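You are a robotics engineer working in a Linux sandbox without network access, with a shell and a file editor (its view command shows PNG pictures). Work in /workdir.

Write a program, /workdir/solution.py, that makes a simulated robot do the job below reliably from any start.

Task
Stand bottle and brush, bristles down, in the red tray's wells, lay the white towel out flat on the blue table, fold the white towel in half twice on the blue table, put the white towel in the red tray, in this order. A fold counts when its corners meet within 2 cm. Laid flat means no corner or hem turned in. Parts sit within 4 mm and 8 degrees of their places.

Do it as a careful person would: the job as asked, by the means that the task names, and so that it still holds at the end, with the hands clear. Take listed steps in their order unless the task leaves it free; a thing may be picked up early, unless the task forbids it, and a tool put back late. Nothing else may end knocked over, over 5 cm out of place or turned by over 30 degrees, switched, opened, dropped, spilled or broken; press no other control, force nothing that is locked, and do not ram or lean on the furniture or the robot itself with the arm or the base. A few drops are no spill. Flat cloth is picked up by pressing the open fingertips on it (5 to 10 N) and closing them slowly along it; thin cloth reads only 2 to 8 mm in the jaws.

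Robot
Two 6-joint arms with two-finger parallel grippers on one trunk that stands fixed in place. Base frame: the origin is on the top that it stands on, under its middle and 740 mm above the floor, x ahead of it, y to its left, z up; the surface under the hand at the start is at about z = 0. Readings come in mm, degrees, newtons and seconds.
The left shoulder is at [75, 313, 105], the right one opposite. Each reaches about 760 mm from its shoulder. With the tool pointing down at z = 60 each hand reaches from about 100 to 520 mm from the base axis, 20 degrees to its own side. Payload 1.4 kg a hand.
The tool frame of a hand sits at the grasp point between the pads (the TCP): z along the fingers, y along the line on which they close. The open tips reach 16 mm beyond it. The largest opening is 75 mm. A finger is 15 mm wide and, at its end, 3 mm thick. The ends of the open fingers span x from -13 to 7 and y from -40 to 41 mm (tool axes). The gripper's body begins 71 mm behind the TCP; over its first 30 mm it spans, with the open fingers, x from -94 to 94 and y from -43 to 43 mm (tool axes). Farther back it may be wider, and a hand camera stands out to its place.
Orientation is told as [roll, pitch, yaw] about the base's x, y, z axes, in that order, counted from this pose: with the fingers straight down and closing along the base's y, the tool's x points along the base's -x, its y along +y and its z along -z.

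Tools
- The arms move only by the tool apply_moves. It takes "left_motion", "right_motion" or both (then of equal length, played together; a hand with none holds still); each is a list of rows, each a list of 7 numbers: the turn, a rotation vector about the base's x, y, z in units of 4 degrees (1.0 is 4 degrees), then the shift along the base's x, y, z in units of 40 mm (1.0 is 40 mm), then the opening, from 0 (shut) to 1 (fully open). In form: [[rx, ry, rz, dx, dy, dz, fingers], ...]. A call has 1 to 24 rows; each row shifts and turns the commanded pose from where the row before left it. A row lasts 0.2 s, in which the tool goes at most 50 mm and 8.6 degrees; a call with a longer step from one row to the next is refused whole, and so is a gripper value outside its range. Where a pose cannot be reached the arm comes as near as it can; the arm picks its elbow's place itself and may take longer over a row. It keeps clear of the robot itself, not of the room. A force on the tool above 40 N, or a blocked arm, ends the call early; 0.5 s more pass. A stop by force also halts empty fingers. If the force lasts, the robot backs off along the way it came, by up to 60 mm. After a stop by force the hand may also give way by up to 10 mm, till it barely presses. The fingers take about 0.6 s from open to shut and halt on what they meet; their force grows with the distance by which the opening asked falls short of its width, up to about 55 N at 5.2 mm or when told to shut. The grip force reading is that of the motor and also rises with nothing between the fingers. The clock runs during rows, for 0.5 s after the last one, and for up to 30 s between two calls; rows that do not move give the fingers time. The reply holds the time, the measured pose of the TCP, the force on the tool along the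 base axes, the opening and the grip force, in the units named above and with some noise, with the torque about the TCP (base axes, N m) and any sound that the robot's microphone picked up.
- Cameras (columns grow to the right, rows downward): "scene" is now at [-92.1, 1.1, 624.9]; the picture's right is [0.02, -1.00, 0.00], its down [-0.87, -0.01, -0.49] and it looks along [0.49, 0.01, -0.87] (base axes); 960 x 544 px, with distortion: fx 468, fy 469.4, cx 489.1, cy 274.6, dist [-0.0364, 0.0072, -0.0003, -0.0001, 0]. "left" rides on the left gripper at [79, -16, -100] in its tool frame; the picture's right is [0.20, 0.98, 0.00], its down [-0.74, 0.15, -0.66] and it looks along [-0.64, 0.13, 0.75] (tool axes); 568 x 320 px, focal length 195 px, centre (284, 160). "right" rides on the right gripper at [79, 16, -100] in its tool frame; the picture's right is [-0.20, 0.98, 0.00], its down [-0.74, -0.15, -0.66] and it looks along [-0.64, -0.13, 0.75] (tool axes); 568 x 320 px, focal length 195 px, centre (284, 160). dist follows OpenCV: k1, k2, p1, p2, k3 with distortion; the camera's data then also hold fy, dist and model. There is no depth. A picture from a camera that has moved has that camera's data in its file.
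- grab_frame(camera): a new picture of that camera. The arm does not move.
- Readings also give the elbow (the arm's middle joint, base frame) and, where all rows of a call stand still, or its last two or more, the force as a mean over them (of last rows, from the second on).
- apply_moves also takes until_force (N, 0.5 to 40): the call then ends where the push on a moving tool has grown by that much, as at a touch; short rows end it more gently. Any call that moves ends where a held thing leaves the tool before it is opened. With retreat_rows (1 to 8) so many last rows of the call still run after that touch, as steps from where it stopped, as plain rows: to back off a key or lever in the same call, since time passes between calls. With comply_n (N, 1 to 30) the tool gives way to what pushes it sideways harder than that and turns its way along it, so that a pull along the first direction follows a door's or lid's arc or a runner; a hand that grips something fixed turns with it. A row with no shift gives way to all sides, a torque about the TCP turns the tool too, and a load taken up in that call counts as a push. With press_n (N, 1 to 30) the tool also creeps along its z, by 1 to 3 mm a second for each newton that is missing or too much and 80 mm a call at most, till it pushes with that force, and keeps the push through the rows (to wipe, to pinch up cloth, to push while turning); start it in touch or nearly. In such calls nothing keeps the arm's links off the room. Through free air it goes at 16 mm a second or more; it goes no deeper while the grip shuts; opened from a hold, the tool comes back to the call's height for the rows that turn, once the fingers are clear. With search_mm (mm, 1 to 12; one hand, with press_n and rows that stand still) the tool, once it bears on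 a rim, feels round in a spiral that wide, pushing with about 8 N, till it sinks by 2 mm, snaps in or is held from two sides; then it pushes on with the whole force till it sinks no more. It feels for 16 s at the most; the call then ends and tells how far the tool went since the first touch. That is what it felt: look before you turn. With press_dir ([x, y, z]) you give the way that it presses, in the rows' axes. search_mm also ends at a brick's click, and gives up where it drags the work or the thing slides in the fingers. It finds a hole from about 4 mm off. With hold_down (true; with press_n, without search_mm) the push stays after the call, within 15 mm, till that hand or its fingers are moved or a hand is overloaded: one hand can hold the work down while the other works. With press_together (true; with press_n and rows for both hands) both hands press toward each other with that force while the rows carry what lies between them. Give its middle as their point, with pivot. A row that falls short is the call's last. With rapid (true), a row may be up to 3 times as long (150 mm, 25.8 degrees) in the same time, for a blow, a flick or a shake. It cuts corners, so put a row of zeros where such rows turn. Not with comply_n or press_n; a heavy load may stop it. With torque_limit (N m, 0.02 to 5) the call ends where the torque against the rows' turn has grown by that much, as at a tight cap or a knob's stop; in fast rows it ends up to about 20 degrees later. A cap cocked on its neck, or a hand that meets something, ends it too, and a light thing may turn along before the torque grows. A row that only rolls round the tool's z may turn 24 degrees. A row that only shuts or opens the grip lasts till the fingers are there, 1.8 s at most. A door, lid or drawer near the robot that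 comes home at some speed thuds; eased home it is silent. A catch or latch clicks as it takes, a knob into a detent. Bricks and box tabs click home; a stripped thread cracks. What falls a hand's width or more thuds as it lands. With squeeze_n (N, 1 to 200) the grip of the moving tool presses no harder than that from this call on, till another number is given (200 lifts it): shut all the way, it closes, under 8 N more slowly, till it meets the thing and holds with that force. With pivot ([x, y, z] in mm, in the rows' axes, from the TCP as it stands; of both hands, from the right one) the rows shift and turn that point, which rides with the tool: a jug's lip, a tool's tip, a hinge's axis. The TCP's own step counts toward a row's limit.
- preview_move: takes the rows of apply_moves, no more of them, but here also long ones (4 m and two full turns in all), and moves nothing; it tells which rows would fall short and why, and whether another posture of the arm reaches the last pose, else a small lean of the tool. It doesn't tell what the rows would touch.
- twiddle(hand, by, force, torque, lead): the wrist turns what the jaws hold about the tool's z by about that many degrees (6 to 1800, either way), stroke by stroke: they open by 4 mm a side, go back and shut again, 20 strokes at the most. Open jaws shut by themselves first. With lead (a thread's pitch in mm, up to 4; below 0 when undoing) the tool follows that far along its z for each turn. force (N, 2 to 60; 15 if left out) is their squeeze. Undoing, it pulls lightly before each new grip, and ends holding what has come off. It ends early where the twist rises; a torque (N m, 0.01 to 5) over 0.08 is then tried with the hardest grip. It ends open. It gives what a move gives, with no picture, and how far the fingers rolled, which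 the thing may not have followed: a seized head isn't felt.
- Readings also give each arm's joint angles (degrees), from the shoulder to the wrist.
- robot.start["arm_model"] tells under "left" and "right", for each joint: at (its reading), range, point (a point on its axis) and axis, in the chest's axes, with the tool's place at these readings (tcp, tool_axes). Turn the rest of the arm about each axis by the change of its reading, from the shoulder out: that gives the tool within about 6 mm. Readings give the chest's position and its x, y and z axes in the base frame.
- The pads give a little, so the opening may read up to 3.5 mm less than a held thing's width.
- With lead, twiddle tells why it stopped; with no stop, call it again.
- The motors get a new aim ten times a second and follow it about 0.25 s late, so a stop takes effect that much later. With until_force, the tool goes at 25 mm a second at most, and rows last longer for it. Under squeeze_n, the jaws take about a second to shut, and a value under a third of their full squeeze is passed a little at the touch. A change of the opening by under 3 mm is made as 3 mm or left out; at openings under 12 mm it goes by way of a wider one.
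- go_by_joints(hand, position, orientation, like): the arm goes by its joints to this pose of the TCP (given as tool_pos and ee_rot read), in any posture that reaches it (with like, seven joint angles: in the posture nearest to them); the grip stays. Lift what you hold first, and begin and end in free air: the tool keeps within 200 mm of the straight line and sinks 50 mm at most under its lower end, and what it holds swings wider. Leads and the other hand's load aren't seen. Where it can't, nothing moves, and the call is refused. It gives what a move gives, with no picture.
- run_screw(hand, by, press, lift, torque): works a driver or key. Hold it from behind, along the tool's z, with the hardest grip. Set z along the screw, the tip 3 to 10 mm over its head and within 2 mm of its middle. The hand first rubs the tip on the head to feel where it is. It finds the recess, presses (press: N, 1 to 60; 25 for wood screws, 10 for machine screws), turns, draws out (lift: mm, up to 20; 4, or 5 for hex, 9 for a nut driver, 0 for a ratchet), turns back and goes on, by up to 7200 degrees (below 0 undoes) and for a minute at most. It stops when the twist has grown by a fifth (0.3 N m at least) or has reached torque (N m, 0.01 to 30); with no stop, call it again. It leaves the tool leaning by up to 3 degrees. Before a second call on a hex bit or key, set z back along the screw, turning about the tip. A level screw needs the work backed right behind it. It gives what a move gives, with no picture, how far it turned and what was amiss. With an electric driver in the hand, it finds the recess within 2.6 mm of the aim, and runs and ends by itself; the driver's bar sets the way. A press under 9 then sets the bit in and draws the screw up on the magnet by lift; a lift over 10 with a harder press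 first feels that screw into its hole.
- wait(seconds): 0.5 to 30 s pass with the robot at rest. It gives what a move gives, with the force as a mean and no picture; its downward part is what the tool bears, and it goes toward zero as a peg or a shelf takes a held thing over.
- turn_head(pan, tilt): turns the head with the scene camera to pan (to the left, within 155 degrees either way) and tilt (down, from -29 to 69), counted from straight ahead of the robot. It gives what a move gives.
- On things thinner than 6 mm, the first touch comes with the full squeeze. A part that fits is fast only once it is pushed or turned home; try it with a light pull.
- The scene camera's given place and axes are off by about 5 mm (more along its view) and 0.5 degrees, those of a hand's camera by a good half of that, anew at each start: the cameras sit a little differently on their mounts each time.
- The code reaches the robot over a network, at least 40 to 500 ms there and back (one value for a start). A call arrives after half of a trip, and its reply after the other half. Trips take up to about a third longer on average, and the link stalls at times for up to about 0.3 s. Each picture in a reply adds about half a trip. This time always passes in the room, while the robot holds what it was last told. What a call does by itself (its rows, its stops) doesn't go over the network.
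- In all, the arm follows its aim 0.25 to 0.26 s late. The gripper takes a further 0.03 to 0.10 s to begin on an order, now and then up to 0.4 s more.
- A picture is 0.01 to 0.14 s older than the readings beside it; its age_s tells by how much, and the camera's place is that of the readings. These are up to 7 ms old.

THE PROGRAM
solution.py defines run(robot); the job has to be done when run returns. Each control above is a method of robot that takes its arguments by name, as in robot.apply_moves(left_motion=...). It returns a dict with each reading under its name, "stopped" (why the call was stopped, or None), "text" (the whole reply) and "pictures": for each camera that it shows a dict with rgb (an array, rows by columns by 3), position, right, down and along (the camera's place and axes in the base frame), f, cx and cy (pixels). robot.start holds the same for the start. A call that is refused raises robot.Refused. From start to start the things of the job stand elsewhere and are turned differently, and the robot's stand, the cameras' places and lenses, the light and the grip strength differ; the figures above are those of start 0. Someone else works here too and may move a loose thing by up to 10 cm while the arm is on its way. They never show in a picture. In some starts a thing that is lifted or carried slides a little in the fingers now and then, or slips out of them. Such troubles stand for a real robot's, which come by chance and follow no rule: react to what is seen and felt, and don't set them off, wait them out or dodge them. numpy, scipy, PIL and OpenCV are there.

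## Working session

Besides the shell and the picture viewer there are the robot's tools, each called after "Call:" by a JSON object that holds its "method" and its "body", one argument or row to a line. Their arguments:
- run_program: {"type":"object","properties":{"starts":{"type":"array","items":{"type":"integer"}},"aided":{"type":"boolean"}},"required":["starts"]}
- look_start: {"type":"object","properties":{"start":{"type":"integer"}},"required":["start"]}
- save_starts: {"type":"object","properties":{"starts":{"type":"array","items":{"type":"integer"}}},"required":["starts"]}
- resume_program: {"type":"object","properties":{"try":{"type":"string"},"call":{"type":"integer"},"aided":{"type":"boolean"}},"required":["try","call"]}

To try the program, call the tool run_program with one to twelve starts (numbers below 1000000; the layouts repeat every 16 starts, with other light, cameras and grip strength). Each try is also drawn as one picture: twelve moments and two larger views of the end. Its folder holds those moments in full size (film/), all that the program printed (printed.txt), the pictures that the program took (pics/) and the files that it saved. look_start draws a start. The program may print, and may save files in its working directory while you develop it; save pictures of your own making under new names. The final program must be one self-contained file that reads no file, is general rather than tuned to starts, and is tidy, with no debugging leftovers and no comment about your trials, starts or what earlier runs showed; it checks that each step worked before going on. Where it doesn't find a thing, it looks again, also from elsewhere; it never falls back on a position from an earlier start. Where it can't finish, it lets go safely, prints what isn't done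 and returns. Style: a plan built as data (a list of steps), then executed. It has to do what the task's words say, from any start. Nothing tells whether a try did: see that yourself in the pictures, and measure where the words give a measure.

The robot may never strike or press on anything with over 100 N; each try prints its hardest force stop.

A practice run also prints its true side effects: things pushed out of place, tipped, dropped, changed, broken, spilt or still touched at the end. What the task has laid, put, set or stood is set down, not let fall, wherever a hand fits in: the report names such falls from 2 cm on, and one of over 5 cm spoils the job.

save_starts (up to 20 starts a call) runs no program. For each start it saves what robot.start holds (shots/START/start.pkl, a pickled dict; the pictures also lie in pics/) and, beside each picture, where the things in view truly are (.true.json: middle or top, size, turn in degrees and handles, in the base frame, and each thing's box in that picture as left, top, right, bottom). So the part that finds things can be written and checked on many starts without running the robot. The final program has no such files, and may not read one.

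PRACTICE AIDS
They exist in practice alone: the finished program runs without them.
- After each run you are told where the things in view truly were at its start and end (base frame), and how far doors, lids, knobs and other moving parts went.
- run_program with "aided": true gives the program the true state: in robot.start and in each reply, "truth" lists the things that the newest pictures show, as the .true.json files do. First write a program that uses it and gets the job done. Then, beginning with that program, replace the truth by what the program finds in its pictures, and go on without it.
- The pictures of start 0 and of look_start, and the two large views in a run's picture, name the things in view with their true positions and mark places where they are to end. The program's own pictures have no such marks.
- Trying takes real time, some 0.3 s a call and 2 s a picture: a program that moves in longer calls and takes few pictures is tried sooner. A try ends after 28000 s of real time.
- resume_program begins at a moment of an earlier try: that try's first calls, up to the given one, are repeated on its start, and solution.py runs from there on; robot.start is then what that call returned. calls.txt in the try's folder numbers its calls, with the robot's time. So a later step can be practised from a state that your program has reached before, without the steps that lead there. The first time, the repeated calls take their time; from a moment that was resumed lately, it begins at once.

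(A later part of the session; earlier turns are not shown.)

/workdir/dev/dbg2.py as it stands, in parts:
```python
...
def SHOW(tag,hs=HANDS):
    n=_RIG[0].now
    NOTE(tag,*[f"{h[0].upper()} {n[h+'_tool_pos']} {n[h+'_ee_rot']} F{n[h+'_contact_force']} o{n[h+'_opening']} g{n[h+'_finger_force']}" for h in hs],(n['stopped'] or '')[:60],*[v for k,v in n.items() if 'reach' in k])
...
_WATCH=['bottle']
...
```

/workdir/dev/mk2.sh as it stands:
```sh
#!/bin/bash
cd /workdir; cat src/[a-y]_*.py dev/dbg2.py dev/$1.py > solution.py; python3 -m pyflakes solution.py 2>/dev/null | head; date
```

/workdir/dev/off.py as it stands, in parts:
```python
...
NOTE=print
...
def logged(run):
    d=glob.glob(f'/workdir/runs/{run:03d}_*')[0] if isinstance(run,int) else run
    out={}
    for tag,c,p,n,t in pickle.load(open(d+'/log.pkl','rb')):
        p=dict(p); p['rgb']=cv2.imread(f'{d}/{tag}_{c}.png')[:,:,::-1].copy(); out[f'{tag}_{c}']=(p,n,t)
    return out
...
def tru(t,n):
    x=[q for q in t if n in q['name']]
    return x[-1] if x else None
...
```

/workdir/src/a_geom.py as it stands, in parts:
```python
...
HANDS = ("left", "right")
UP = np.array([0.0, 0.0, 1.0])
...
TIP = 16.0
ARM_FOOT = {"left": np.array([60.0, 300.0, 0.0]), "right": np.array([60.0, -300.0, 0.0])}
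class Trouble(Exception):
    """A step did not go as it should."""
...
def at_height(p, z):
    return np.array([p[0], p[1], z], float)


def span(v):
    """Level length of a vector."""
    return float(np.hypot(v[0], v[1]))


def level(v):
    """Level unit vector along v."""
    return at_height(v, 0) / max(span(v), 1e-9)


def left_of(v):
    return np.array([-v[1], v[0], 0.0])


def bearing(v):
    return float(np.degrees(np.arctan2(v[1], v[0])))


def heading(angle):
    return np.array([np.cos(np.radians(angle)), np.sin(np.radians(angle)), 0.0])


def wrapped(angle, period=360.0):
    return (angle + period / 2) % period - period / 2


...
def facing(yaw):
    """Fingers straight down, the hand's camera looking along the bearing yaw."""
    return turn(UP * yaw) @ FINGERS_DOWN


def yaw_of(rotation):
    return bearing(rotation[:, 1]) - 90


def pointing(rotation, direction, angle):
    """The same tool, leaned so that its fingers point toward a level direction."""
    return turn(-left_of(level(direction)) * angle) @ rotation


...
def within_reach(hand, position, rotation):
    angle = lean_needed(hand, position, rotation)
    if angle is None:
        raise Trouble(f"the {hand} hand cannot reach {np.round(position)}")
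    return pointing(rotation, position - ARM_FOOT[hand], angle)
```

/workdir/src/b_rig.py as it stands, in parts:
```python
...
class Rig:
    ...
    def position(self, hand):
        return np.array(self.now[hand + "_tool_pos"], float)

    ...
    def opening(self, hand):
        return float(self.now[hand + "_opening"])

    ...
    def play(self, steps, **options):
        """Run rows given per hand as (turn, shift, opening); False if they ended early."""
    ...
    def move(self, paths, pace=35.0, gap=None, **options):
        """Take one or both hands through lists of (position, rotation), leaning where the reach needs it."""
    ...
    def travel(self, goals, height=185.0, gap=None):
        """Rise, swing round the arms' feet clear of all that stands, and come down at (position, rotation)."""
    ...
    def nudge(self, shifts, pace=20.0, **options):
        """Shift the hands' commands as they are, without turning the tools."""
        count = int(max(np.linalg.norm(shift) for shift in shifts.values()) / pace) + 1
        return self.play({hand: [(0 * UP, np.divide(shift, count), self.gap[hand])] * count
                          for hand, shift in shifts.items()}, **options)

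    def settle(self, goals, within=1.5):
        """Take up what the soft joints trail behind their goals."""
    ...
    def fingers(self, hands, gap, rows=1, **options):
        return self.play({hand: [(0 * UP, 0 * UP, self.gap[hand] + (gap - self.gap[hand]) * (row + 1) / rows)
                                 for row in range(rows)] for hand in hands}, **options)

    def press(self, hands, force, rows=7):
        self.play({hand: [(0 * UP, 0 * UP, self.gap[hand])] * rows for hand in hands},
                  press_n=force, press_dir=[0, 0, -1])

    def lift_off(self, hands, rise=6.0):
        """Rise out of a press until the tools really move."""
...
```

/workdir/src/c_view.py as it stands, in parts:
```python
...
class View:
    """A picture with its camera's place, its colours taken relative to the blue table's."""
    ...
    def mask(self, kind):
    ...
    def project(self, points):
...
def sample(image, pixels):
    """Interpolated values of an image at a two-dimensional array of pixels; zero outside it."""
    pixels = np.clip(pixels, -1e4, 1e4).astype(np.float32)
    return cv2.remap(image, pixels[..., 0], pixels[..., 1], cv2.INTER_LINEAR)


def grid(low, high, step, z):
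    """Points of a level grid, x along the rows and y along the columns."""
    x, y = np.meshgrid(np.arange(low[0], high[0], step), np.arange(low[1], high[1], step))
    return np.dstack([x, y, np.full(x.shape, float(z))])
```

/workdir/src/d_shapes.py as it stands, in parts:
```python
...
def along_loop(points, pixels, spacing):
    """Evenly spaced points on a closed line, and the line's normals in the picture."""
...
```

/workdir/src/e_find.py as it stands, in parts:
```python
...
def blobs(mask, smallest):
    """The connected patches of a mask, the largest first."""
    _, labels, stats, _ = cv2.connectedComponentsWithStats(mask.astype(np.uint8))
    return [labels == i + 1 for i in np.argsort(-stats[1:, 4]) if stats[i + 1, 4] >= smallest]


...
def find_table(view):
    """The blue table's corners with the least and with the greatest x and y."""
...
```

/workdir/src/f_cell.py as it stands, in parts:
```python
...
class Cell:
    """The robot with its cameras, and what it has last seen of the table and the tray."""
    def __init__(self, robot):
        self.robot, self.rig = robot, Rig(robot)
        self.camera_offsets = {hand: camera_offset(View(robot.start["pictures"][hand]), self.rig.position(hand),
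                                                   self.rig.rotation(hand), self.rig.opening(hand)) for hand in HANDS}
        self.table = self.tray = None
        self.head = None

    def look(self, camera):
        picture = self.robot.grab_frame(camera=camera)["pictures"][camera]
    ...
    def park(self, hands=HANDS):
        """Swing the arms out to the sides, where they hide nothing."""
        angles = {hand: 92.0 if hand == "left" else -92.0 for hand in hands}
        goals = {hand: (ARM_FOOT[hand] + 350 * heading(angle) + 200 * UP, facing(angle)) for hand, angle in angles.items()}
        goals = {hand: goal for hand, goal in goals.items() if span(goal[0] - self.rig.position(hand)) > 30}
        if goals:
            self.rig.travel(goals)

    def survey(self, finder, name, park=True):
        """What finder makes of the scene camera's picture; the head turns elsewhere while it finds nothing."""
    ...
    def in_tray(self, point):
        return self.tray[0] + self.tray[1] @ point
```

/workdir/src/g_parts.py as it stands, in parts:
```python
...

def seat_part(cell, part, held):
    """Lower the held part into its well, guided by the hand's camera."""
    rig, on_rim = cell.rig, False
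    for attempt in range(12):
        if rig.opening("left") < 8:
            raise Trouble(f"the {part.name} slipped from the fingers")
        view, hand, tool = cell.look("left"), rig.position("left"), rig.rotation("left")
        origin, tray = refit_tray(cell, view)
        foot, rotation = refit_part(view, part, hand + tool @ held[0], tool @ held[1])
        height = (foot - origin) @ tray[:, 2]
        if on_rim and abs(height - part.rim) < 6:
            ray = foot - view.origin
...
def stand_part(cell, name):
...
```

```bash
cd /workdir && cat > src/h_towel.py <<'E'
# ---------------------------------------------------------------- seeing the towel

TOWEL_LENGTH, TOWEL_WIDTH = 420.0, 295.0


def cloth_marks(view, points):
    """+1 where a picture shows white at the points, -1 where it shows the blue table, else 0."""
    return sample(view.mask("white") - view.mask("table") * (1 - view.mask("white")), view.project(points))


class Towel:
    """The towel's outline on the table, clockwise from above, as the scene camera sees it."""

    def __init__(self, view, outline):
        self.view = view
        outline = outline[::-1] if cv2.contourArea(outline[:, :2].astype(np.float32), True) > 0 else outline
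        self.outline = along_loop(outline, outline[:, :2], 1.0)[0]
        flat = self.outline[:, :2].astype(np.float32)
        self.area = cv2.contourArea(flat)
        self.ahead = heading(wrapped(cv2.minAreaRect(flat)[2], 90))
        self.left = left_of(self.ahead)
        self.far, self.near = ({hand: self.corner(way * self.ahead + side * self.left)[0]
                                for hand, side in zip(HANDS, (1, -1))} for way in (1, -1))

    def corner(self, direction):
        """The outline's outermost point toward a direction, and the ways along the outline from it."""
        index = int(np.argmax(self.outline @ direction))
        run = lambda steps: np.take(self.outline, index + steps, 0, mode="wrap")
        return (at_height(run(0), 0), *(level(run(way * 45) - run(way * 10)) for way in (1, -1)))

    def edge(self, inside, direction):
        """Where the outline lies from a point within it toward a direction."""
        offsets = self.outline - at_height(inside, self.outline[0, 2])
        beside = (abs(offsets @ left_of(direction)) < 12) & (offsets @ direction > 0)
        if not beside.any():
            raise Trouble("the towel has not the shape that it should have")
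        return at_height(inside, 0) + direction * np.median(offsets[beside] @ direction)

    def size(self):
        """Mean length from left to right and mean depth from near to far."""
        return (np.mean([span(row["left"] - row["right"]) for row in (self.near, self.far)]),
                np.mean([span(self.far[hand] - self.near[hand]) for hand in HANDS]))


def find_towel(view, table):
    points = grid(table[0] + [40, 2], table[1] + [25, 0], 1.0, 5)
    bright = sample(view.mask("white") * (view.light > 0.25), view.project(points)) > 0.5
    patches = blobs(cv2.morphologyEx(bright.astype(np.uint8), cv2.MORPH_OPEN, np.ones((3, 3))), 8000)
    if not patches:
        return None
    contour = max(cv2.findContours(patches[0].astype(np.uint8), cv2.RETR_EXTERNAL, cv2.CHAIN_APPROX_NONE)[0], key=len)
    contour = cv2.approxPolyDP(contour, 1.0, True)[:, 0]
    return Towel(view, points[contour[:, 1], contour[:, 0]])


def survey_towel(cell, park=True):
    return cell.survey(lambda view: find_towel(view, cell.table), "towel", park)


def seen_by_hand(cell, hand, towel, spot):
    """Where a spot of the towel's outline lies for a hand, by matching its picture with the scene camera's."""
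    view, half, slack = cell.look(hand), 60, 40
    known = cloth_marks(towel.view, grid(spot - half - slack, spot + half + slack - 0.5, 1.0, 4))
    shift = np.zeros(3)
    for _ in range(2):
        window = grid(spot + shift - half, spot + shift + half - 0.5, 1.0, 4)
        seen = cloth_marks(view, window) * np.exp(-np.sum((window - spot - shift)[..., :2] ** 2, 2) / 2 / 30 ** 2)
        match = cv2.matchTemplate(known, seen.astype(np.float32), cv2.TM_CCORR) / (abs(seen).sum() + 1e-6)
        shifts = shift[:2] + slack - np.dstack(np.meshgrid(*[np.arange(2 * slack + 1)] * 2))
        best = np.unravel_index(np.argmax(match - 4e-5 * np.sum(shifts ** 2, 2)), match.shape)
        shift = at_height(shifts[best], 0)
    NOTE('hand sees', hand, spot, shift, round(match[best], 2))
    if match[best] < 0.75 or span(shift) > 32:
        raise Trouble("the towel is not where it was")
    return spot + shift


E
cat > src/i_cloth.py <<'E'
# ---------------------------------------------------------------- handling the towel

# gap: opening to begin with; depth: of the inner fingertip from the edge; tilt: of the fingers toward the cloth;
# sweep: the share of the closing that falls to the outer finger beyond its half.
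Pinch = namedtuple("Pinch", "gap depth tilt sweep")
CORNER_PINCH, HEM_PINCH, DOUBLE_HEM_PINCH = Pinch(44, 49, 0, 0.0), Pinch(42, 24, 8, 0.9), Pinch(50, 34, 10, 0.9)
INWARD = {"left": -1, "right": 1}


def lowest_tip(rotation, gap):
    """How far the lower fingertip lies under the tool's point."""
    return abs(rotation[2, 1]) * gap / 2 - rotation[2, 2] * TIP


def touch_down(rig, hand, force):
    rig.nudge({hand: UP * (lowest_tip(rig.rotation(hand), rig.gap[hand]) + 5 - rig.position(hand)[2])},
              pace=6, until_force=12)
    rig.press([hand], force)


def shut_along(rig, hand, shift, force):
    """Close the pressing fingers slowly while the hand shifts."""
    gap, count = rig.gap[hand], int(rig.gap[hand] / 8)
    rig.play({hand: [(0 * UP, 0 * UP, gap)] * 2 + [(0 * UP, shift / count, gap * (1 - row / count))
                                                    for row in range(1, count + 1)] + [(0 * UP, 0 * UP, 0)] * 3},
             press_n=force, press_dir=[0, 0, -1], squeeze_n=200)
    rig.fingers([hand], 0)
    rig.lift_off([hand])


def still_holding(rig, hands):
    if any(rig.opening(hand) < 0.7 for hand in hands):
        raise Trouble("the towel is not in the fingers")


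def pinch(cell, hand, towel, spot, aside, inward, yaw, style, hover=30.0):
    """Pinch the edge at aside from a spot of the outline; gives that spot as the hand found it."""
    rig = cell.rig
    rotation = within_reach(hand, at_height(spot + aside + inward * style.depth / 2, hover + 25),
                            pointing(facing(yaw), inward, style.tilt))
    inner_tip = rotation @ [-3, np.sign(rotation[:, 1] @ inward) * style.gap / 2, TIP]
    offset = at_height(aside + inward * style.depth - inner_tip, hover + lowest_tip(rotation, style.gap))
    rig.travel({hand: (spot + offset, rotation)}, gap=style.gap)
    rig.settle({hand: spot + offset}, 4.0)
    spot = seen_by_hand(cell, hand, towel, spot)
    rig.settle({hand: spot + offset}, 1.5)
    touch_down(rig, hand, 7)
    shut_along(rig, hand, inward * style.sweep * style.gap / 2, 7)
    SHOW('pinched', [hand])
    still_holding(rig, [hand])
    return spot


def carry(rig, paths, pace):
    if not rig.move(paths, pace=pace):
        raise Trouble("a hand was stopped while it carried the towel")
    still_holding(rig, paths)


def take_long_edge(cell):
    """Pull the towel's left edge straight by its far corner, then take its near corner too."""
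    rig, towel = cell.rig, survey_towel(cell)
    corner, _, back = towel.corner(heading(45))
    pinch(cell, "right", towel, corner, 24 * back, left_of(back), bearing(-back), CORNER_PINCH, hover=42)
    start = rig.position("right")
    pulled = np.array([620.0, min(start[1], -110.0), 60.0])
    carry(rig, {"right": [(start + 25 * UP, rig.rotation("right")), (pulled, facing(bearing(-back) / 2))]}, 15)

    towel = survey_towel(cell, park=False)
    corner, _, short_edge = towel.corner(heading(140))
    along = left_of(short_edge)
    pinch(cell, "left", towel, corner, 13 * along, short_edge, bearing(along), CORNER_PINCH, hover=38)


def spread_towel(cell):
    """Hang the towel up by a long edge and lay it down away from the robot."""
    rig, width = cell.rig, TOWEL_LENGTH - 38
    take_long_edge(cell)
    tray_side = cell.in_tray([0, -165, 0])[1]
    middle = (cell.table[0, 1] + tray_side) / 2
    rows = {hand: middle - INWARD[hand] * width / 2 for hand in HANDS}
    nearest = ARM_FOOT["right"][0] + np.sqrt(max(150 ** 2 - (rows["right"] - ARM_FOOT["right"][1]) ** 2, 100 ** 2))

    starts = {hand: (rig.position(hand), yaw_of(rig.rotation(hand))) for hand in HANDS}
    between = starts["right"][0] - starts["left"][0]
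    centre = starts["left"][0] + between / 2
    paths = {hand: [] for hand in HANDS}
    for share in np.arange(1, 9) / 8:
        half = heading(bearing(between) * (1 - share) - 90 * share) * (span(between) * (1 - share) + width * share) / 2
        point = centre + ([340, middle, 325] - centre) * [share, share, share ** 0.6]
        for hand in HANDS:
            paths[hand].append((point + INWARD[hand] * half, facing(starts[hand][1] * (1 - share) - 90 * share)))
    carry(rig, paths, 25)
    poses = lambda *stations: {hand: [([nearest + x, rows[hand], z], facing(-90)) for x, z in stations] for hand in HANDS}
    carry(rig, poses((0, 325)), 25)
    cell.look('scene')
    carry(rig, poses((15, 290), (70, 240), (140, 150), (215, 75), (270, 42), (292, 34)), 16)
    SHOW('laid')
    rig.fingers(HANDS, 60, rows=2)
    rig.nudge({hand: 70 * UP for hand in HANDS})


def towel_is_flat(cell):
    towel = survey_towel(cell)
    length, depth = towel.size()
    diagonals = [span(towel.far[one] - towel.near[other]) for one, other in (HANDS, HANDS[::-1])]
    NOTE('flat', round(length), round(depth), np.round(diagonals), round(towel.area / TOWEL_LENGTH / TOWEL_WIDTH, 3))
    return towel.area > 0.9 * TOWEL_LENGTH * TOWEL_WIDTH


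def fold_away(cell):
    """First fold: both hands lay the near corners on the far ones."""
    rig, towel = cell.rig, survey_towel(cell)
    ahead = level(sum(towel.far.values()) - sum(towel.near.values()))
    yaw, inward = bearing(ahead) - 90, {hand: INWARD[hand] * left_of(ahead) for hand in HANDS}
    rig.travel({hand: (towel.far[hand] + 14 * inward[hand] - 24 * ahead + 46 * UP, facing(yaw)) for hand in HANDS}, gap=42)
    far = {hand: seen_by_hand(cell, hand, towel, towel.far[hand]) for hand in HANDS}
    ends = {}
    for hand, tuck in zip(HANDS, (10, -4)):
        near = pinch(cell, hand, towel, towel.near[hand], 14 * inward[hand], ahead, yaw, HEM_PINCH)
        ends[hand] = far[hand] + ((rig.position(hand) - near) @ inward[hand] + tuck) * inward[hand] - 22 * ahead
    starts = {hand: rig.position(hand) for hand in HANDS}
    cell.look('scene')
    arc = (0.08, 65), (0.28, 115), (0.5, 135), (0.7, 118), (0.85, 85), (0.95, 52), (1.0, 34)
    carry(rig, {hand: [(at_height(starts[hand] + share * (ends[hand] - starts[hand]), z), facing(yaw)) for share, z in arc]
                for hand in HANDS}, 16)
    rig.settle({hand: at_height(ends[hand], 32) for hand in HANDS}, 2.0)
    SHOW('over'); cell.look('left')
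    rig.fingers(HANDS, 45, rows=2)
    rig.nudge({hand: 30 * ahead + 3 * UP for hand in HANDS}, pace=12)
    rig.nudge({hand: 70 * UP for hand in HANDS}, pace=12)


def draw_strip(cell):
    """Slide the folded strip in line with the tray."""
    rig, towel = cell.rig, survey_towel(cell)
    NOTE('strip', np.round(towel.size()))
    goal = cell.tray[0][0] - towel.size()[1] / 2
    spots = {hand: towel.near[hand] + 38 * towel.ahead + 60 * INWARD[hand] * towel.left for hand in HANDS}
    rig.travel({hand: (spots[hand] + 62 * UP, facing(-45)) for hand in HANDS}, gap=16)
    for hand in HANDS:
        rig.nudge({hand: UP * (28 - rig.position(hand)[2])}, pace=6, until_force=12)
    rig.press(HANDS, 5)
    ways = {hand: np.array([goal - towel.near[hand][0], 0, 0]) for hand in HANDS}
    rig.nudge(ways, pace=15, press_n=5, press_dir=[0, 0, -1])
    SHOW('slid')
    rig.lift_off(HANDS, 30)


def fold_across(cell):
    """Second fold: the right hand lays the strip's left end on its right end."""
    rig, towel = cell.rig, survey_towel(cell)
    across = level(towel.far["right"] + towel.near["right"] - towel.far["left"] - towel.near["left"])
    ahead = left_of(across)
    yaw = bearing(ahead)
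    rig.travel({"right": (towel.far["right"] - 60 * ahead - 8 * across + 55 * UP, facing(yaw))}, gap=50)
    target = seen_by_hand(cell, "right", towel, towel.far["right"] - 30 * ahead) + 30 * ahead
    corner = pinch(cell, "right", towel, towel.far["left"] - 30 * ahead, -30 * ahead, across, yaw, DOUBLE_HEM_PINCH,
                   hover=36) + 30 * ahead
    start = rig.position("right")
    end = target + ((start - corner) @ ahead + 2) * ahead - 7 * across
    arc = (0.08, 80, -8), (0.28, 150, 0), (0.5, 180, 15), (0.7, 155, 30), (0.85, 110, 40), (0.95, 65, 45), (1.0, 44, 45)
    carry(rig, {"right": [(at_height(start + share * (end - start), z), pointing(facing(yaw), -across, tilt))
                          for share, z, tilt in arc]}, 16)
    rig.settle({"right": at_height(end, 46)}, 2.0)
    SHOW('over', ['right']); cell.look('right')
    rig.fingers(["right"], 22, rows=2)
    rig.nudge({"right": 25 * across + 15 * UP}, pace=12)
    rig.nudge({"right": 10 * across + 55 * UP}, pace=12)


def stow_towel(cell):
    """Take the packet by its crease and draw it over the rim into the tray."""
    rig, towel, gap = cell.rig, survey_towel(cell), 56
    NOTE('packet', np.round(towel.size()))
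    inward = -towel.left
    crease = towel.edge((sum(towel.near.values()) + sum(towel.far.values())) / 4, towel.left)
    rotation = pointing(facing(bearing(towel.ahead)), inward, 55)
    lower_tip = rotation @ [-3, gap / 2, TIP]
    hover = crease - 25 * inward + 25 * UP - lower_tip
    rig.travel({"left": (hover, rotation)}, gap=gap)
    rig.settle({"left": hover}, 2.5)
    cell.look('left')
    touch_down(rig, "left", 4)
    rig.nudge({"left": 35 * inward}, pace=7.5, press_n=4, press_dir=[0, 0, -1])
    shut_along(rig, "left", 8 * inward - 15 * UP, 4)
    SHOW('crease', ['left'])
    still_holding(rig, ["left"])
    pose = lambda y, z, tilt: (cell.in_tray([0, y, z]) + cell.tray_shift, pointing(facing(0), heading(-90), tilt))
    first = at_height(rig.position("left") - 30 * inward, 60), rotation
    carry(rig, {"left": [first, pose(-250, 80, 50), pose(-210, 105, 45), pose(-130, 105, 45), pose(-35, 95, 35),
                         pose(15, 72, 15), pose(47, 42, 0)]}, 14)
    SHOW('stowed', ['left'])
    rig.fingers(["left"], 40)
    rig.nudge({"left": 90 * UP + 8 * inward}, pace=15)


E
python3 - <<'E'
s=open('/workdir/src/g_parts.py').read()
s=s.replace('''    seat_part(cell, part, held)
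''','''    seat_part(cell, part, held)
    cell.tray_shift = at_height(rig.position("left") - cell.in_tray(part.well), 0)
    NOTE('tray shift', cell.tray_shift)
''')
open('/workdir/src/g_parts.py','w').write(s)
s=open('/workdir/src/f_cell.py').read()
s=s.replace('''        self.head = None
''','''        self.head = None
        self.tray_shift = np.zeros(3)
''')
open('/workdir/src/f_cell.py','w').write(s)
E
cat > dev/p2.py <<'E'
def run(robot):
    cell=Cell(robot)
    try:
        for n in ('bottle','brush'):
            _WATCH[0]=n
            for k in range(3):
                try:
                    stand_part(cell,n); break
                except Trouble as e:
                    print('TROUBLE',n,e); SHOW('trouble')
                    if cell.rig.opening('left')>8 and cell.rig.gap['left']==0: return
        _WATCH[0]='towel'
        for f in (spread_towel,towel_is_flat,fold_away,draw_strip,fold_across,stow_towel):
            NOTE('STEP',f.__name__)
            if f(cell) is False: print('not flat'); return
        NOTE('STEP end'); cell.park(); cell.look('scene')
    except Trouble as e:
        print('TROUBLE',f.__name__,e); SHOW('trouble'); cell.look('scene')
E
cat > /tmp/t5.py <<'E'
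exec(open('/workdir/dev/off.py').read())
for s in (0,3,4,8,14,15):
    p,n,t=logged(f'/workdir/runs/022_start{s}')['000_scene']
    v=View(p); T=find_table(v); w=find_towel(v,T)
    c=np.array(tru(t,'towel')['own_corners'])
    a=w.corner(heading(45)); b=w.corner(heading(140))
    print(s,c[1],a[0],round(bearing(a[1])),round(bearing(a[2])),c[2],b[0],round(bearing(b[1])),round(bearing(b[2])))
for s in (1,2,4,5,6,7):
    L=logged(f'/workdir/runs/021_start{s}')
    p,n,t=L['20_scene']; v=View(p); T=find_table(v); w=find_towel(v,T)
    class C:
        def look(self,h): return View(L['21_left' if h=='left' else '22_right'][0])
    c=np.array(tru(t,'towel')['own_corners'])
    for h,d,i in (('left',140,2),('right',45,1)):
        try: print('   ->',seen_by_hand(C(),h,w,w.corner(heading(d))[0])-c[i])
        except Trouble as e: print(e)
E
python3 /tmp/t5.py
```

```text
0 [555. -96.  18.] [578.9 -92.    0. ] -110 173 [234. -71.   3.] [241.9 -66.2   0. ] -5 -102
3 [401. -22.  18.] [409.7 -25.    0. ] -81 -162 [ 116. -173.    3.] [ 118. -172.    0.] 23 -67
4 [442.  22.  19.] [466.   17.9   0. ] -98 -179 [127. -39.   3.] [138.3 -40.9   0. ] 5 -85
8 [ 418. -111.   18.] [ 434.  -117.3    0. ] -87 -169 [ 119. -232.    3.] [ 125.1 -234.     0. ] 17 -74
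14 [391.  60.  18.] [404.4  59.2   0. ] -91 -169 [ 83. -36.   3.] [ 85.5 -39.5   0. ] 16 -79
15 [380.  56.  18.] [388.   60.6   0. ] -87 -164 [ 83. -69.   3.] [ 81.5 -65.5   0. ] 21 -74
hand sees left [252.5 -28.7   0. ] [-14.   1.   0.] 0.97
   -> [-6.5 -4.7 -3. ]
hand sees right [ 576.6 -113.     0. ] [-9. 13.  0.] 0.84
   -> [ 10.6   4.  -18. ]
hand sees left [ 192.  -110.5    0. ] [13. 19.  0.] 0.99
   -> [ 7.  18.5 -3. ]
hand sees right [511.  -10.2   0. ] [ 9. 19.  0.] 0.93
   -> [ 17.   16.8 -18. ]
hand sees left [138. -41.   0.] [-11.  -3.   0.] 0.98
   -> [ 0. -5. -3.]
hand sees right [465.6  19.    0. ] [-19.   6.   0.] 0.96
   -> [  3.6   4.  -18. ]
hand sees left [ 218.  -135.2    0. ] [ 0. -2.  0.] 0.98
   -> [-1.  -2.2 -3. ]
hand sees right [ 555.9 -185.     0. ] [-4.  6.  0.] 0.94
   -> [ 13.9  -1.  -18. ]
hand sees left [256.2 -35.    0. ] [ 4. -7.  0.] 0.98
   -> [ 0.2 -6.  -3. ]
hand sees right [ 572.5 -127.9    0. ] [9. 0. 0.] 0.89
   -> [ 12.5   1.1 -18. ]
hand sees left [ 212.1 -180.9    0. ] [  1. -11.   0.] 1.0
   -> [67.1 -3.9 -3. ]
hand sees right [ 474.9 -192.     0. ] [-5.  0.  0.] 0.97
   -> [  1.9  -3.  -18. ]
```

```bash
cd /workdir && sed -i 's/corner, 24 \* back,/corner, 32 * back,/' src/i_cloth.py && dev/mk2.sh p2
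```

```text
bash: dev/mk2.sh: Permission denied
```

Call:
{"method": "run_program", "body": {
  "starts": [0,2,4,5,7,8,11,15],
  "aided": true
}}

```text
start 0: the program ran to its end; ended at 199 s after 170 calls; force stops 0; side effects: none; picture: runs/023_start0/film.png
truly, at the start (base frame, mm): green spotter bottle middle [471.0, 396.0, 62.0], turned 180.0 degrees; tamping brush middle [511.0, 201.0, 53.0], turned -144.0 degrees; white towel middle [343.0, -215.0, 9.0], its own corners [[350.0, -307.0, 9.0], [555.0, -96.0, 18.0], [234.0, -71.0, 3.0], [179.0, -355.0, 3.0]], 67% lying open; blue table top [265.0, 10.0, 0.0], turned -90.0 degrees; red tray top [265.0, 168.0, 4.0], turned 90.0 degrees; red tray middle [265.0, 200.0, 18.0], turned 90.0 degrees; red carpet disc middle [291.0, -570.0, 24.0], turned 90.0 degrees; blue carpet disc middle [237.0, -570.0, 24.0], turned 90.0 degrees; clear press plate middle [255.0, 830.0, 20.0], turned 90.0 degrees; disc stand middle [210.0, -570.0, 9.0], turned 90.0 degrees; clear press plate middle [165.0, 830.0, 20.0], turned 90.0 degrees; green carpet disc middle [183.0, -570.0, 24.0], turned 90.0 degrees; plate board middle [165.0, 830.0, 9.0], turned 90.0 degrees; collecting vial middle [300.0, -665.0, 28.0], turned 90.0 degrees; yellow carpet disc middle [129.0, -570.0, 24.0], turned 90.0 degrees; collecting vial middle [248.0, -665.0, 28.0], turned 90.0 degrees
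truly, at the end (base frame, mm): green spotter bottle middle [220.0, 331.0, 66.0], turned 176.0 degrees; tamping brush middle [311.0, 331.0, 57.0], turned -90.0 degrees; white towel middle [343.0, -215.0, 9.0], its own corners [[350.0, -307.0, 9.0], [555.0, -96.0, 18.0], [234.0, -71.0, 3.0], [179.0, -355.0, 3.0]], 67% lying open; blue table top [265.0, 10.0, 0.0], turned -90.0 degrees; red tray top [265.0, 167.0, 4.0], turned 90.0 degrees; collecting vial middle [144.0, -665.0, 28.0], turned 90.0 degrees; white extractor lid middle [65.0, -745.0, 21.0], turned 90.0 degrees; collecting vial middle [196.0, -665.0, 28.0], turned 90.0 degrees; green carpet disc middle [183.0, -570.0, 24.0], turned 90.0 degrees; clear press plate middle [75.0, 830.0, 20.0], turned 90.0 degrees; collecting vial middle [248.0, -665.0, 28.0], turned 90.0 degrees; disc stand middle [210.0, -570.0, 9.0], turned 90.0 degrees; blue carpet disc middle [237.0, -570.0, 24.0], turned 90.0 degrees; clear press plate middle [165.0, 830.0, 20.0], turned 90.0 degrees; leaflet middle [-109.0, -870.0, 133.0], turned 90.0 degrees; plate board middle [165.0, 830.0, 9.0], turned 90.0 degrees
bottle True
brush True

start 2: the program ran to its end; ended at 108 s after 76 calls; force stops 0; side effects: none; picture: runs/023_start2/film.png
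truly, at the start (base frame, mm): green spotter bottle middle [456.0, 115.0, 62.0], turned 118.0 degrees; tamping brush middle [476.0, 297.0, 53.0], turned 25.0 degrees; white towel middle [354.0, -200.0, 9.0], its own corners [[397.0, -282.0, 9.0], [503.0, -8.0, 18.0], [198.0, -110.0, 3.0], [258.0, -394.0, 3.0]], 67% lying open; blue table top [265.0, 10.0, 0.0], turned -90.0 degrees; red tray top [265.0, 168.0, 4.0], turned 90.0 degrees; red tray middle [265.0, 200.0, 18.0], turned 90.0 degrees; red carpet disc middle [291.0, -570.0, 24.0], turned 90.0 degrees; blue carpet disc middle [237.0, -570.0, 24.0], turned 90.0 degrees; disc stand middle [210.0, -570.0, 9.0], turned 90.0 degrees; green carpet disc middle [183.0, -570.0, 24.0], turned 90.0 degrees; collecting vial middle [300.0, -665.0, 28.0], turned 90.0 degrees; yellow carpet disc middle [129.0, -570.0, 24.0], turned 90.0 degrees; collecting vial middle [248.0, -665.0, 28.0], turned 90.0 degrees; collecting vial middle [196.0, -665.0, 28.0], turned 90.0 degrees
truly, at the end (base frame, mm): green spotter bottle middle [220.0, 331.0, 66.0], turned 121.0 degrees; tamping brush middle [311.0, 331.0, 57.0], turned 91.0 degrees; white towel middle [354.0, -200.0, 9.0], its own corners [[397.0, -282.0, 9.0], [503.0, -8.0, 18.0], [198.0, -110.0, 3.0], [258.0, -394.0, 3.0]], 67% lying open; blue table top [265.0, 10.0, 0.0], turned -90.0 degrees; red tray top [265.0, 168.0, 4.0], turned 90.0 degrees; collecting vial middle [144.0, -665.0, 28.0], turned 90.0 degrees; white extractor lid middle [65.0, -745.0, 21.0], turned 90.0 degrees; collecting vial middle [196.0, -665.0, 28.0], turned 90.0 degrees; green carpet disc middle [183.0, -570.0, 24.0], turned 90.0 degrees; clear press plate middle [75.0, 830.0, 20.0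], turned 90.0 degrees; disc stand middle [210.0, -570.0, 9.0], turned 90.0 degrees; collecting vial middle [248.0, -665.0, 28.0], turned 90.0 degrees; blue carpet disc middle [237.0, -570.0, 24.0], turned 90.0 degrees; clear press plate middle [165.0, 830.0, 20.0], turned 90.0 degrees; plate board middle [165.0, 830.0, 9.0], turned 90.0 degrees; collecting vial middle [300.0, -665.0, 28.0], turned 90.0 degrees
bottle True
brush True

start 4: the program ran to its end; ended at 116 s after 108 calls; force stops 0; side effects: none; picture: runs/023_start4/film.png
truly, at the start (base frame, mm): green spotter bottle middle [413.0, 335.0, 62.0], turned -110.0 degrees; tamping brush middle [459.0, 2.0, 53.0], turned 8.0 degrees; white towel middle [270.0, -149.0, 9.0], its own corners [[302.0, -236.0, 9.0], [442.0, 22.0, 19.0], [127.0, -39.0, 3.0], [149.0, -328.0, 3.0]], 67% lying open; blue table top [265.0, 10.0, 0.0], turned -90.0 degrees; red tray top [265.0, 168.0, 4.0], turned 90.0 degrees; red tray middle [265.0, 200.0, 18.0], turned 90.0 degrees; red carpet disc middle [291.0, -570.0, 24.0], turned 90.0 degrees; blue carpet disc middle [237.0, -570.0, 24.0], turned 90.0 degrees; disc stand middle [210.0, -570.0, 9.0], turned 90.0 degrees; green carpet disc middle [183.0, -570.0, 24.0], turned 90.0 degrees; clear press plate middle [255.0, 830.0, 20.0], turned 90.0 degrees; clear press plate middle [165.0, 830.0, 20.0], turned 90.0 degrees; plate board middle [165.0, 830.0, 9.0], turned 90.0 degrees; collecting vial middle [300.0, -665.0, 28.0], turned 90.0 degrees; yellow carpet disc middle [129.0, -570.0, 24.0], turned 90.0 degrees; collecting vial middle [248.0, -665.0, 28.0], turned 90.0 degrees
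truly, at the end (base frame, mm): green spotter bottle middle [220.0, 331.0, 66.0], turned -106.0 degrees; tamping brush middle [310.0, 331.0, 57.0], turned 89.0 degrees; white towel middle [270.0, -149.0, 9.0], its own corners [[302.0, -236.0, 9.0], [443.0, 21.0, 19.0], [127.0, -39.0, 3.0], [149.0, -328.0, 3.0]], 67% lying open; blue table top [265.0, 10.0, 0.0], turned -90.0 degrees; red tray top [265.0, 167.0, 4.0], turned 90.0 degrees; collecting vial middle [144.0, -665.0, 28.0], turned 90.0 degrees; white extractor lid middle [65.0, -745.0, 21.0], turned 90.0 degrees; collecting vial middle [196.0, -665.0, 28.0], turned 90.0 degrees; green carpet disc middle [183.0, -570.0, 24.0], turned 90.0 degrees; disc stand middle [210.0, -570.0, 9.0], turned 90.0 degrees; clear press plate middle [75.0, 830.0, 20.0], turned 90.0 degrees; collecting vial middle [248.0, -665.0, 28.0], turned 90.0 degrees; blue carpet disc middle [237.0, -570.0, 24.0], turned 90.0 degrees; clear press plate middle [165.0, 830.0, 20.0], turned 90.0 degrees; leaflet middle [-109.0, -870.0, 133.0], turned 90.0 degrees; plate board middle [165.0, 830.0, 9.0], turned 90.0 degrees
bottle True
brush True

start 5: the program ran to its end; ended at 90 s after 72 calls; force stops 0; side effects: none; picture: runs/023_start5/film.png
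truly, at the start (base frame, mm): green spotter bottle middle [493.0, -15.0, 62.0], turned -85.0 degrees; tamping brush middle [527.0, 221.0, 53.0], turned -32.0 degrees; white towel middle [319.0, -284.0, 9.0], its own corners [[321.0, -377.0, 9.0], [538.0, -178.0, 18.0], [219.0, -135.0, 3.0], [147.0, -416.0, 3.0]], 67% lying open; blue table top [265.0, -40.0, 0.0], turned -90.0 degrees; red tray top [265.0, 118.0, 4.0], turned 90.0 degrees; red tray middle [265.0, 150.0, 18.0], turned 90.0 degrees; red carpet disc middle [291.0, -620.0, 24.0], turned 90.0 degrees; blue carpet disc middle [237.0, -620.0, 24.0], turned 90.0 degrees; disc stand middle [210.0, -620.0, 9.0], turned 90.0 degrees; green carpet disc middle [183.0, -620.0, 24.0], turned 90.0 degrees; yellow carpet disc middle [129.0, -620.0, 24.0], turned 90.0 degrees; collecting vial middle [300.0, -715.0, 28.0], turned 90.0 degrees
truly, at the end (base frame, mm): green spotter bottle middle [220.0, 281.0, 66.0], turned -90.0 degrees; tamping brush middle [311.0, 281.0, 57.0], turned -90.0 degrees; white towel middle [319.0, -284.0, 9.0], its own corners [[321.0, -377.0, 9.0], [538.0, -178.0, 18.0], [219.0, -135.0, 3.0], [147.0, -416.0, 3.0]], 67% lying open; blue table top [265.0, -40.0, 0.0], turned -90.0 degrees; red tray top [265.0, 117.0, 4.0], turned 90.0 degrees; collecting vial middle [144.0, -715.0, 28.0], turned 90.0 degrees; clear press plate middle [75.0, 780.0, 20.0], turned 90.0 degrees; white extractor lid middle [65.0, -795.0, 21.0], turned 90.0 degrees; collecting vial middle [196.0, -715.0, 28.0], turned 90.0 degrees; disc stand middle [210.0, -620.0, 9.0], turned 90.0 degrees; blue carpet disc middle [237.0, -620.0, 24.0], turned 90.0 degrees; plate board middle [165.0, 780.0, 9.0],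 turned 90.0 degrees; collecting vial middle [248.0, -715.0, 28.0], turned 90.0 degrees; red carpet disc middle [291.0, -620.0, 24.0], turned 90.0 degrees; clear press plate middle [255.0, 780.0, 20.0], turned 90.0 degrees; collecting vial middle [300.0, -715.0, 28.0], turned 90.0 degrees
bottle True
brush True

start 7: the program ran to its end; ended at 97 s after 73 calls; force stops 0; side effects: none; picture: runs/023_start7/film.png
truly, at the start (base frame, mm): green spotter bottle middle [450.0, 3.0, 62.0], turned 151.0 degrees; tamping brush middle [516.0, 230.0, 53.0], turned -33.0 degrees; white towel middle [265.0, -324.0, 9.0], its own corners [[280.0, -415.0, 9.0], [468.0, -189.0, 18.0], [146.0, -188.0, 3.0], [112.0, -476.0, 3.0]], 67% lying open; blue table top [265.0, -90.0, 0.0], turned -90.0 degrees; red tray top [265.0, 68.0, 4.0], turned 90.0 degrees; red tray middle [265.0, 100.0, 18.0], turned 90.0 degrees; red carpet disc middle [291.0, -670.0, 24.0], turned 90.0 degrees; blue carpet disc middle [237.0, -670.0, 24.0], turned 90.0 degrees; disc stand middle [210.0, -670.0, 9.0], turned 90.0 degrees; green carpet disc middle [183.0, -670.0, 24.0], turned 90.0 degrees
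truly, at the end (base frame, mm): green spotter bottle middle [220.0, 231.0, 66.0], turned 165.0 degrees; tamping brush middle [311.0, 231.0, 57.0], turned -91.0 degrees; white towel middle [265.0, -324.0, 9.0], its own corners [[280.0, -415.0, 9.0], [468.0, -189.0, 18.0], [146.0, -188.0, 3.0], [112.0, -476.0, 3.0]], 67% lying open; blue table top [265.0, -90.0, 0.0], turned -90.0 degrees; red tray top [265.0, 67.0, 4.0], turned 90.0 degrees; clear press plate middle [75.0, 730.0, 20.0], turned 90.0 degrees; yellow carpet disc middle [129.0, -670.0, 24.0], turned 90.0 degrees; collecting vial middle [144.0, -765.0, 28.0], turned 90.0 degrees; plate board middle [165.0, 730.0, 9.0], turned 90.0 degrees; collecting vial middle [196.0, -765.0, 28.0], turned 90.0 degrees; white extractor lid middle [65.0, -845.0, 21.0], turned 90.0 degrees; disc stand middle [210.0, -670.0, 9.0], turned 90.0 degrees; blue carpet disc middle [237.0, -670.0, 24.0], turned 90.0 degrees; clear press plate middle [255.0, 730.0, 20.0], turned 90.0 degrees; collecting vial middle [248.0, -765.0, 28.0], turned 90.0 degrees; red carpet disc middle [291.0, -670.0, 24.0], turned 90.0 degrees
bottle True
brush True

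start 8: the program ran to its end; ended at 128 s after 97 calls; force stops 0; side effects: none; picture: runs/023_start8/film.png
truly, at the start (base frame, mm): green spotter bottle middle [464.0, 70.0, 62.0], turned -161.0 degrees; tamping brush middle [482.0, 248.0, 53.0], turned 1.0 degrees; white towel middle [281.0, -312.0, 9.0], its own corners [[329.0, -391.0, 9.0], [418.0, -111.0, 18.0], [119.0, -232.0, 3.0], [197.0, -511.0, 3.0]], 66% lying open; blue table top [265.0, -90.0, 0.0], turned -90.0 degrees; red tray top [265.0, 68.0, 4.0], turned 90.0 degrees; red tray middle [265.0, 100.0, 18.0], turned 90.0 degrees; red carpet disc middle [291.0, -670.0, 24.0], turned 90.0 degrees; blue carpet disc middle [237.0, -670.0, 24.0], turned 90.0 degrees; disc stand middle [210.0, -670.0, 9.0], turned 90.0 degrees; green carpet disc middle [183.0, -670.0, 24.0], turned 90.0 degrees
truly, at the end (base frame, mm): green spotter bottle middle [220.0, 231.0, 66.0], turned -155.0 degrees; tamping brush middle [311.0, 232.0, 57.0], turned 90.0 degrees; white towel middle [281.0, -312.0, 9.0], its own corners [[329.0, -391.0, 9.0], [418.0, -111.0, 18.0], [119.0, -232.0, 3.0], [197.0, -511.0, 3.0]], 66% lying open; blue table top [265.0, -90.0, 0.0], turned -90.0 degrees; red tray top [265.0, 68.0, 4.0], turned 90.0 degrees; yellow carpet disc middle [129.0, -670.0, 24.0], turned 90.0 degrees; clear press plate middle [75.0, 730.0, 20.0], turned 90.0 degrees; green carpet disc middle [183.0, -670.0, 24.0], turned 90.0 degrees; collecting vial middle [144.0, -765.0, 28.0], turned 90.0 degrees; plate board middle [165.0, 730.0, 9.0], turned 90.0 degrees; disc stand middle [210.0, -670.0, 9.0], turned 90.0 degrees; collecting vial middle [196.0, -765.0, 28.0], turned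 90.0 degrees; blue carpet disc middle [237.0, -670.0, 24.0], turned 90.0 degrees; white extractor lid middle [65.0, -845.0, 21.0], turned 90.0 degrees; clear press plate middle [255.0, 730.0, 20.0], turned 90.0 degrees; collecting vial middle [248.0, -765.0, 28.0], turned 90.0 degrees
bottle True
brush True

start 11: the program ran to its end; ended at 112 s after 78 calls; force stops 0; side effects: none; picture: runs/023_start11/film.png
truly, at the start (base frame, mm): green spotter bottle middle [423.0, 241.0, 62.0], turned -60.0 degrees; tamping brush middle [512.0, 304.0, 53.0], turned 76.0 degrees; white towel middle [294.0, -281.0, 9.0], its own corners [[349.0, -356.0, 9.0], [411.0, -68.0, 18.0], [125.0, -217.0, 3.0], [230.0, -487.0, 3.0]], 67% lying open; blue table top [265.0, -40.0, 0.0], turned -90.0 degrees; red tray top [265.0, 118.0, 4.0], turned 90.0 degrees; red tray middle [265.0, 150.0, 18.0], turned 90.0 degrees; red carpet disc middle [291.0, -620.0, 24.0], turned 90.0 degrees; blue carpet disc middle [237.0, -620.0, 24.0], turned 90.0 degrees; disc stand middle [210.0, -620.0, 9.0], turned 90.0 degrees; green carpet disc middle [183.0, -620.0, 24.0], turned 90.0 degrees; yellow carpet disc middle [129.0, -620.0, 24.0], turned 90.0 degrees; collecting vial middle [300.0, -715.0, 28.0], turned 90.0 degrees
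truly, at the end (base frame, mm): green spotter bottle middle [220.0, 281.0, 66.0], turned -57.0 degrees; tamping brush middle [310.0, 281.0, 57.0], turned 90.0 degrees; white towel middle [294.0, -281.0, 9.0], its own corners [[349.0, -356.0, 9.0], [411.0, -68.0, 18.0], [125.0, -217.0, 3.0], [230.0, -487.0, 3.0]], 67% lying open; blue table top [265.0, -40.0, 0.0], turned -90.0 degrees; red tray top [265.0, 117.0, 4.0], turned 90.0 degrees; collecting vial middle [144.0, -715.0, 28.0], turned 90.0 degrees; white extractor lid middle [65.0, -795.0, 21.0], turned 90.0 degrees; collecting vial middle [196.0, -715.0, 28.0], turned 90.0 degrees; disc stand middle [210.0, -620.0, 9.0], turned 90.0 degrees; plate board middle [165.0, 780.0, 9.0], turned 90.0 degrees; blue carpet disc middle [237.0, -620.0, 24.0], turned 90.0 degrees; collecting vial middle [248.0, -715.0, 28.0], turned 90.0 degrees; clear press plate middle [255.0, 780.0, 20.0], turned 90.0 degrees; red carpet disc middle [291.0, -620.0, 24.0], turned 90.0 degrees; leaflet middle [-109.0, -920.0, 133.0], turned 90.0 degrees; collecting vial middle [300.0, -715.0, 28.0], turned 90.0 degrees
bottle True
brush True

start 15: the program ran to its end; ended at 136 s after 131 calls; force stops 0; side effects: kit bottle is still touched; picture: runs/023_start15/film.png
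truly, at the start (base frame, mm): green spotter bottle middle [537.0, 229.0, 62.0], turned -44.0 degrees; tamping brush middle [499.0, 307.0, 53.0], turned 177.0 degrees; white towel middle [246.0, -147.0, 9.0], its own corners [[295.0, -226.0, 9.0], [380.0, 56.0, 18.0], [83.0, -69.0, 3.0], [165.0, -348.0, 3.0]], 67% lying open; blue table top [265.0, 110.0, 0.0], turned -90.0 degrees; red tray top [265.0, 268.0, 4.0], turned 90.0 degrees; red tray middle [265.0, 300.0, 18.0], turned 90.0 degrees; red carpet disc middle [291.0, -470.0, 24.0], turned 90.0 degrees; disc stand middle [210.0, -470.0, 9.0], turned 90.0 degrees; green carpet disc middle [183.0, -470.0, 24.0], turned 90.0 degrees; collecting vial middle [300.0, -565.0, 28.0], turned 90.0 degrees; collecting vial middle [248.0, -565.0, 28.0], turned 90.0 degrees; yellow carpet disc middle [129.0, -470.0, 24.0], turned 90.0 degrees; collecting vial middle [196.0, -565.0, 28.0], turned 90.0 degrees; collecting vial middle [144.0, -565.0, 28.0], turned 90.0 degrees
truly, at the end (base frame, mm): green spotter bottle middle [229.0, 434.0, 67.0], turned -38.0 degrees; tamping brush middle [499.0, 307.0, 53.0], turned 177.0 degrees; white towel middle [246.0, -147.0, 9.0], its own corners [[295.0, -226.0, 9.0], [380.0, 56.0, 18.0], [83.0, -69.0, 3.0], [165.0, -348.0, 3.0]], 67% lying open; blue table top [265.0, 110.0, 0.0], turned -90.0 degrees; red tray top [267.0, 269.0, 4.0], turned 89.0 degrees; red tray middle [267.0, 301.0, 18.0], turned 89.0 degrees; white extractor lid middle [65.0, -645.0, 21.0], turned 90.0 degrees; collecting vial middle [196.0, -565.0, 28.0], turned 90.0 degrees; leaflet middle [-109.0, -770.0, 133.0], turned 90.0 degrees; residue extractor middle [222.0, -760.0, 46.0], turned 90.0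 degrees; collecting vial middle [248.0, -565.0, 28.0], turned 90.0 degrees; green carpet disc middle [183.0, -470.0, 24.0], turned 90.0 degrees; disc stand middle [210.0, -470.0, 9.0], turned 90.0 degrees; blue carpet disc middle [237.0, -470.0, 24.0], turned 90.0 degrees; collecting vial middle [300.0, -565.0, 28.0], turned 90.0 degrees; red carpet disc middle [291.0, -470.0, 24.0], turned 90.0 degrees
TROUBLE the bottle does not go into its well
```

```bash
cd /workdir && chmod +x dev/mk2.sh && bash dev/mk2.sh p2 && grep -c "def stow_towel" solution.py && python3 -c "import ast;ast.parse(open('solution.py').read())" && tail -5 solution.py
```

```text
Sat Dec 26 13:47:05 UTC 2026
1
            NOTE('STEP',f.__name__)
            if f(cell) is False: print('not flat'); return
        NOTE('STEP end'); cell.park(); cell.look('scene')
    except Trouble as e:
        print('TROUBLE',f.__name__,e); SHOW('trouble'); cell.look('scene')
```

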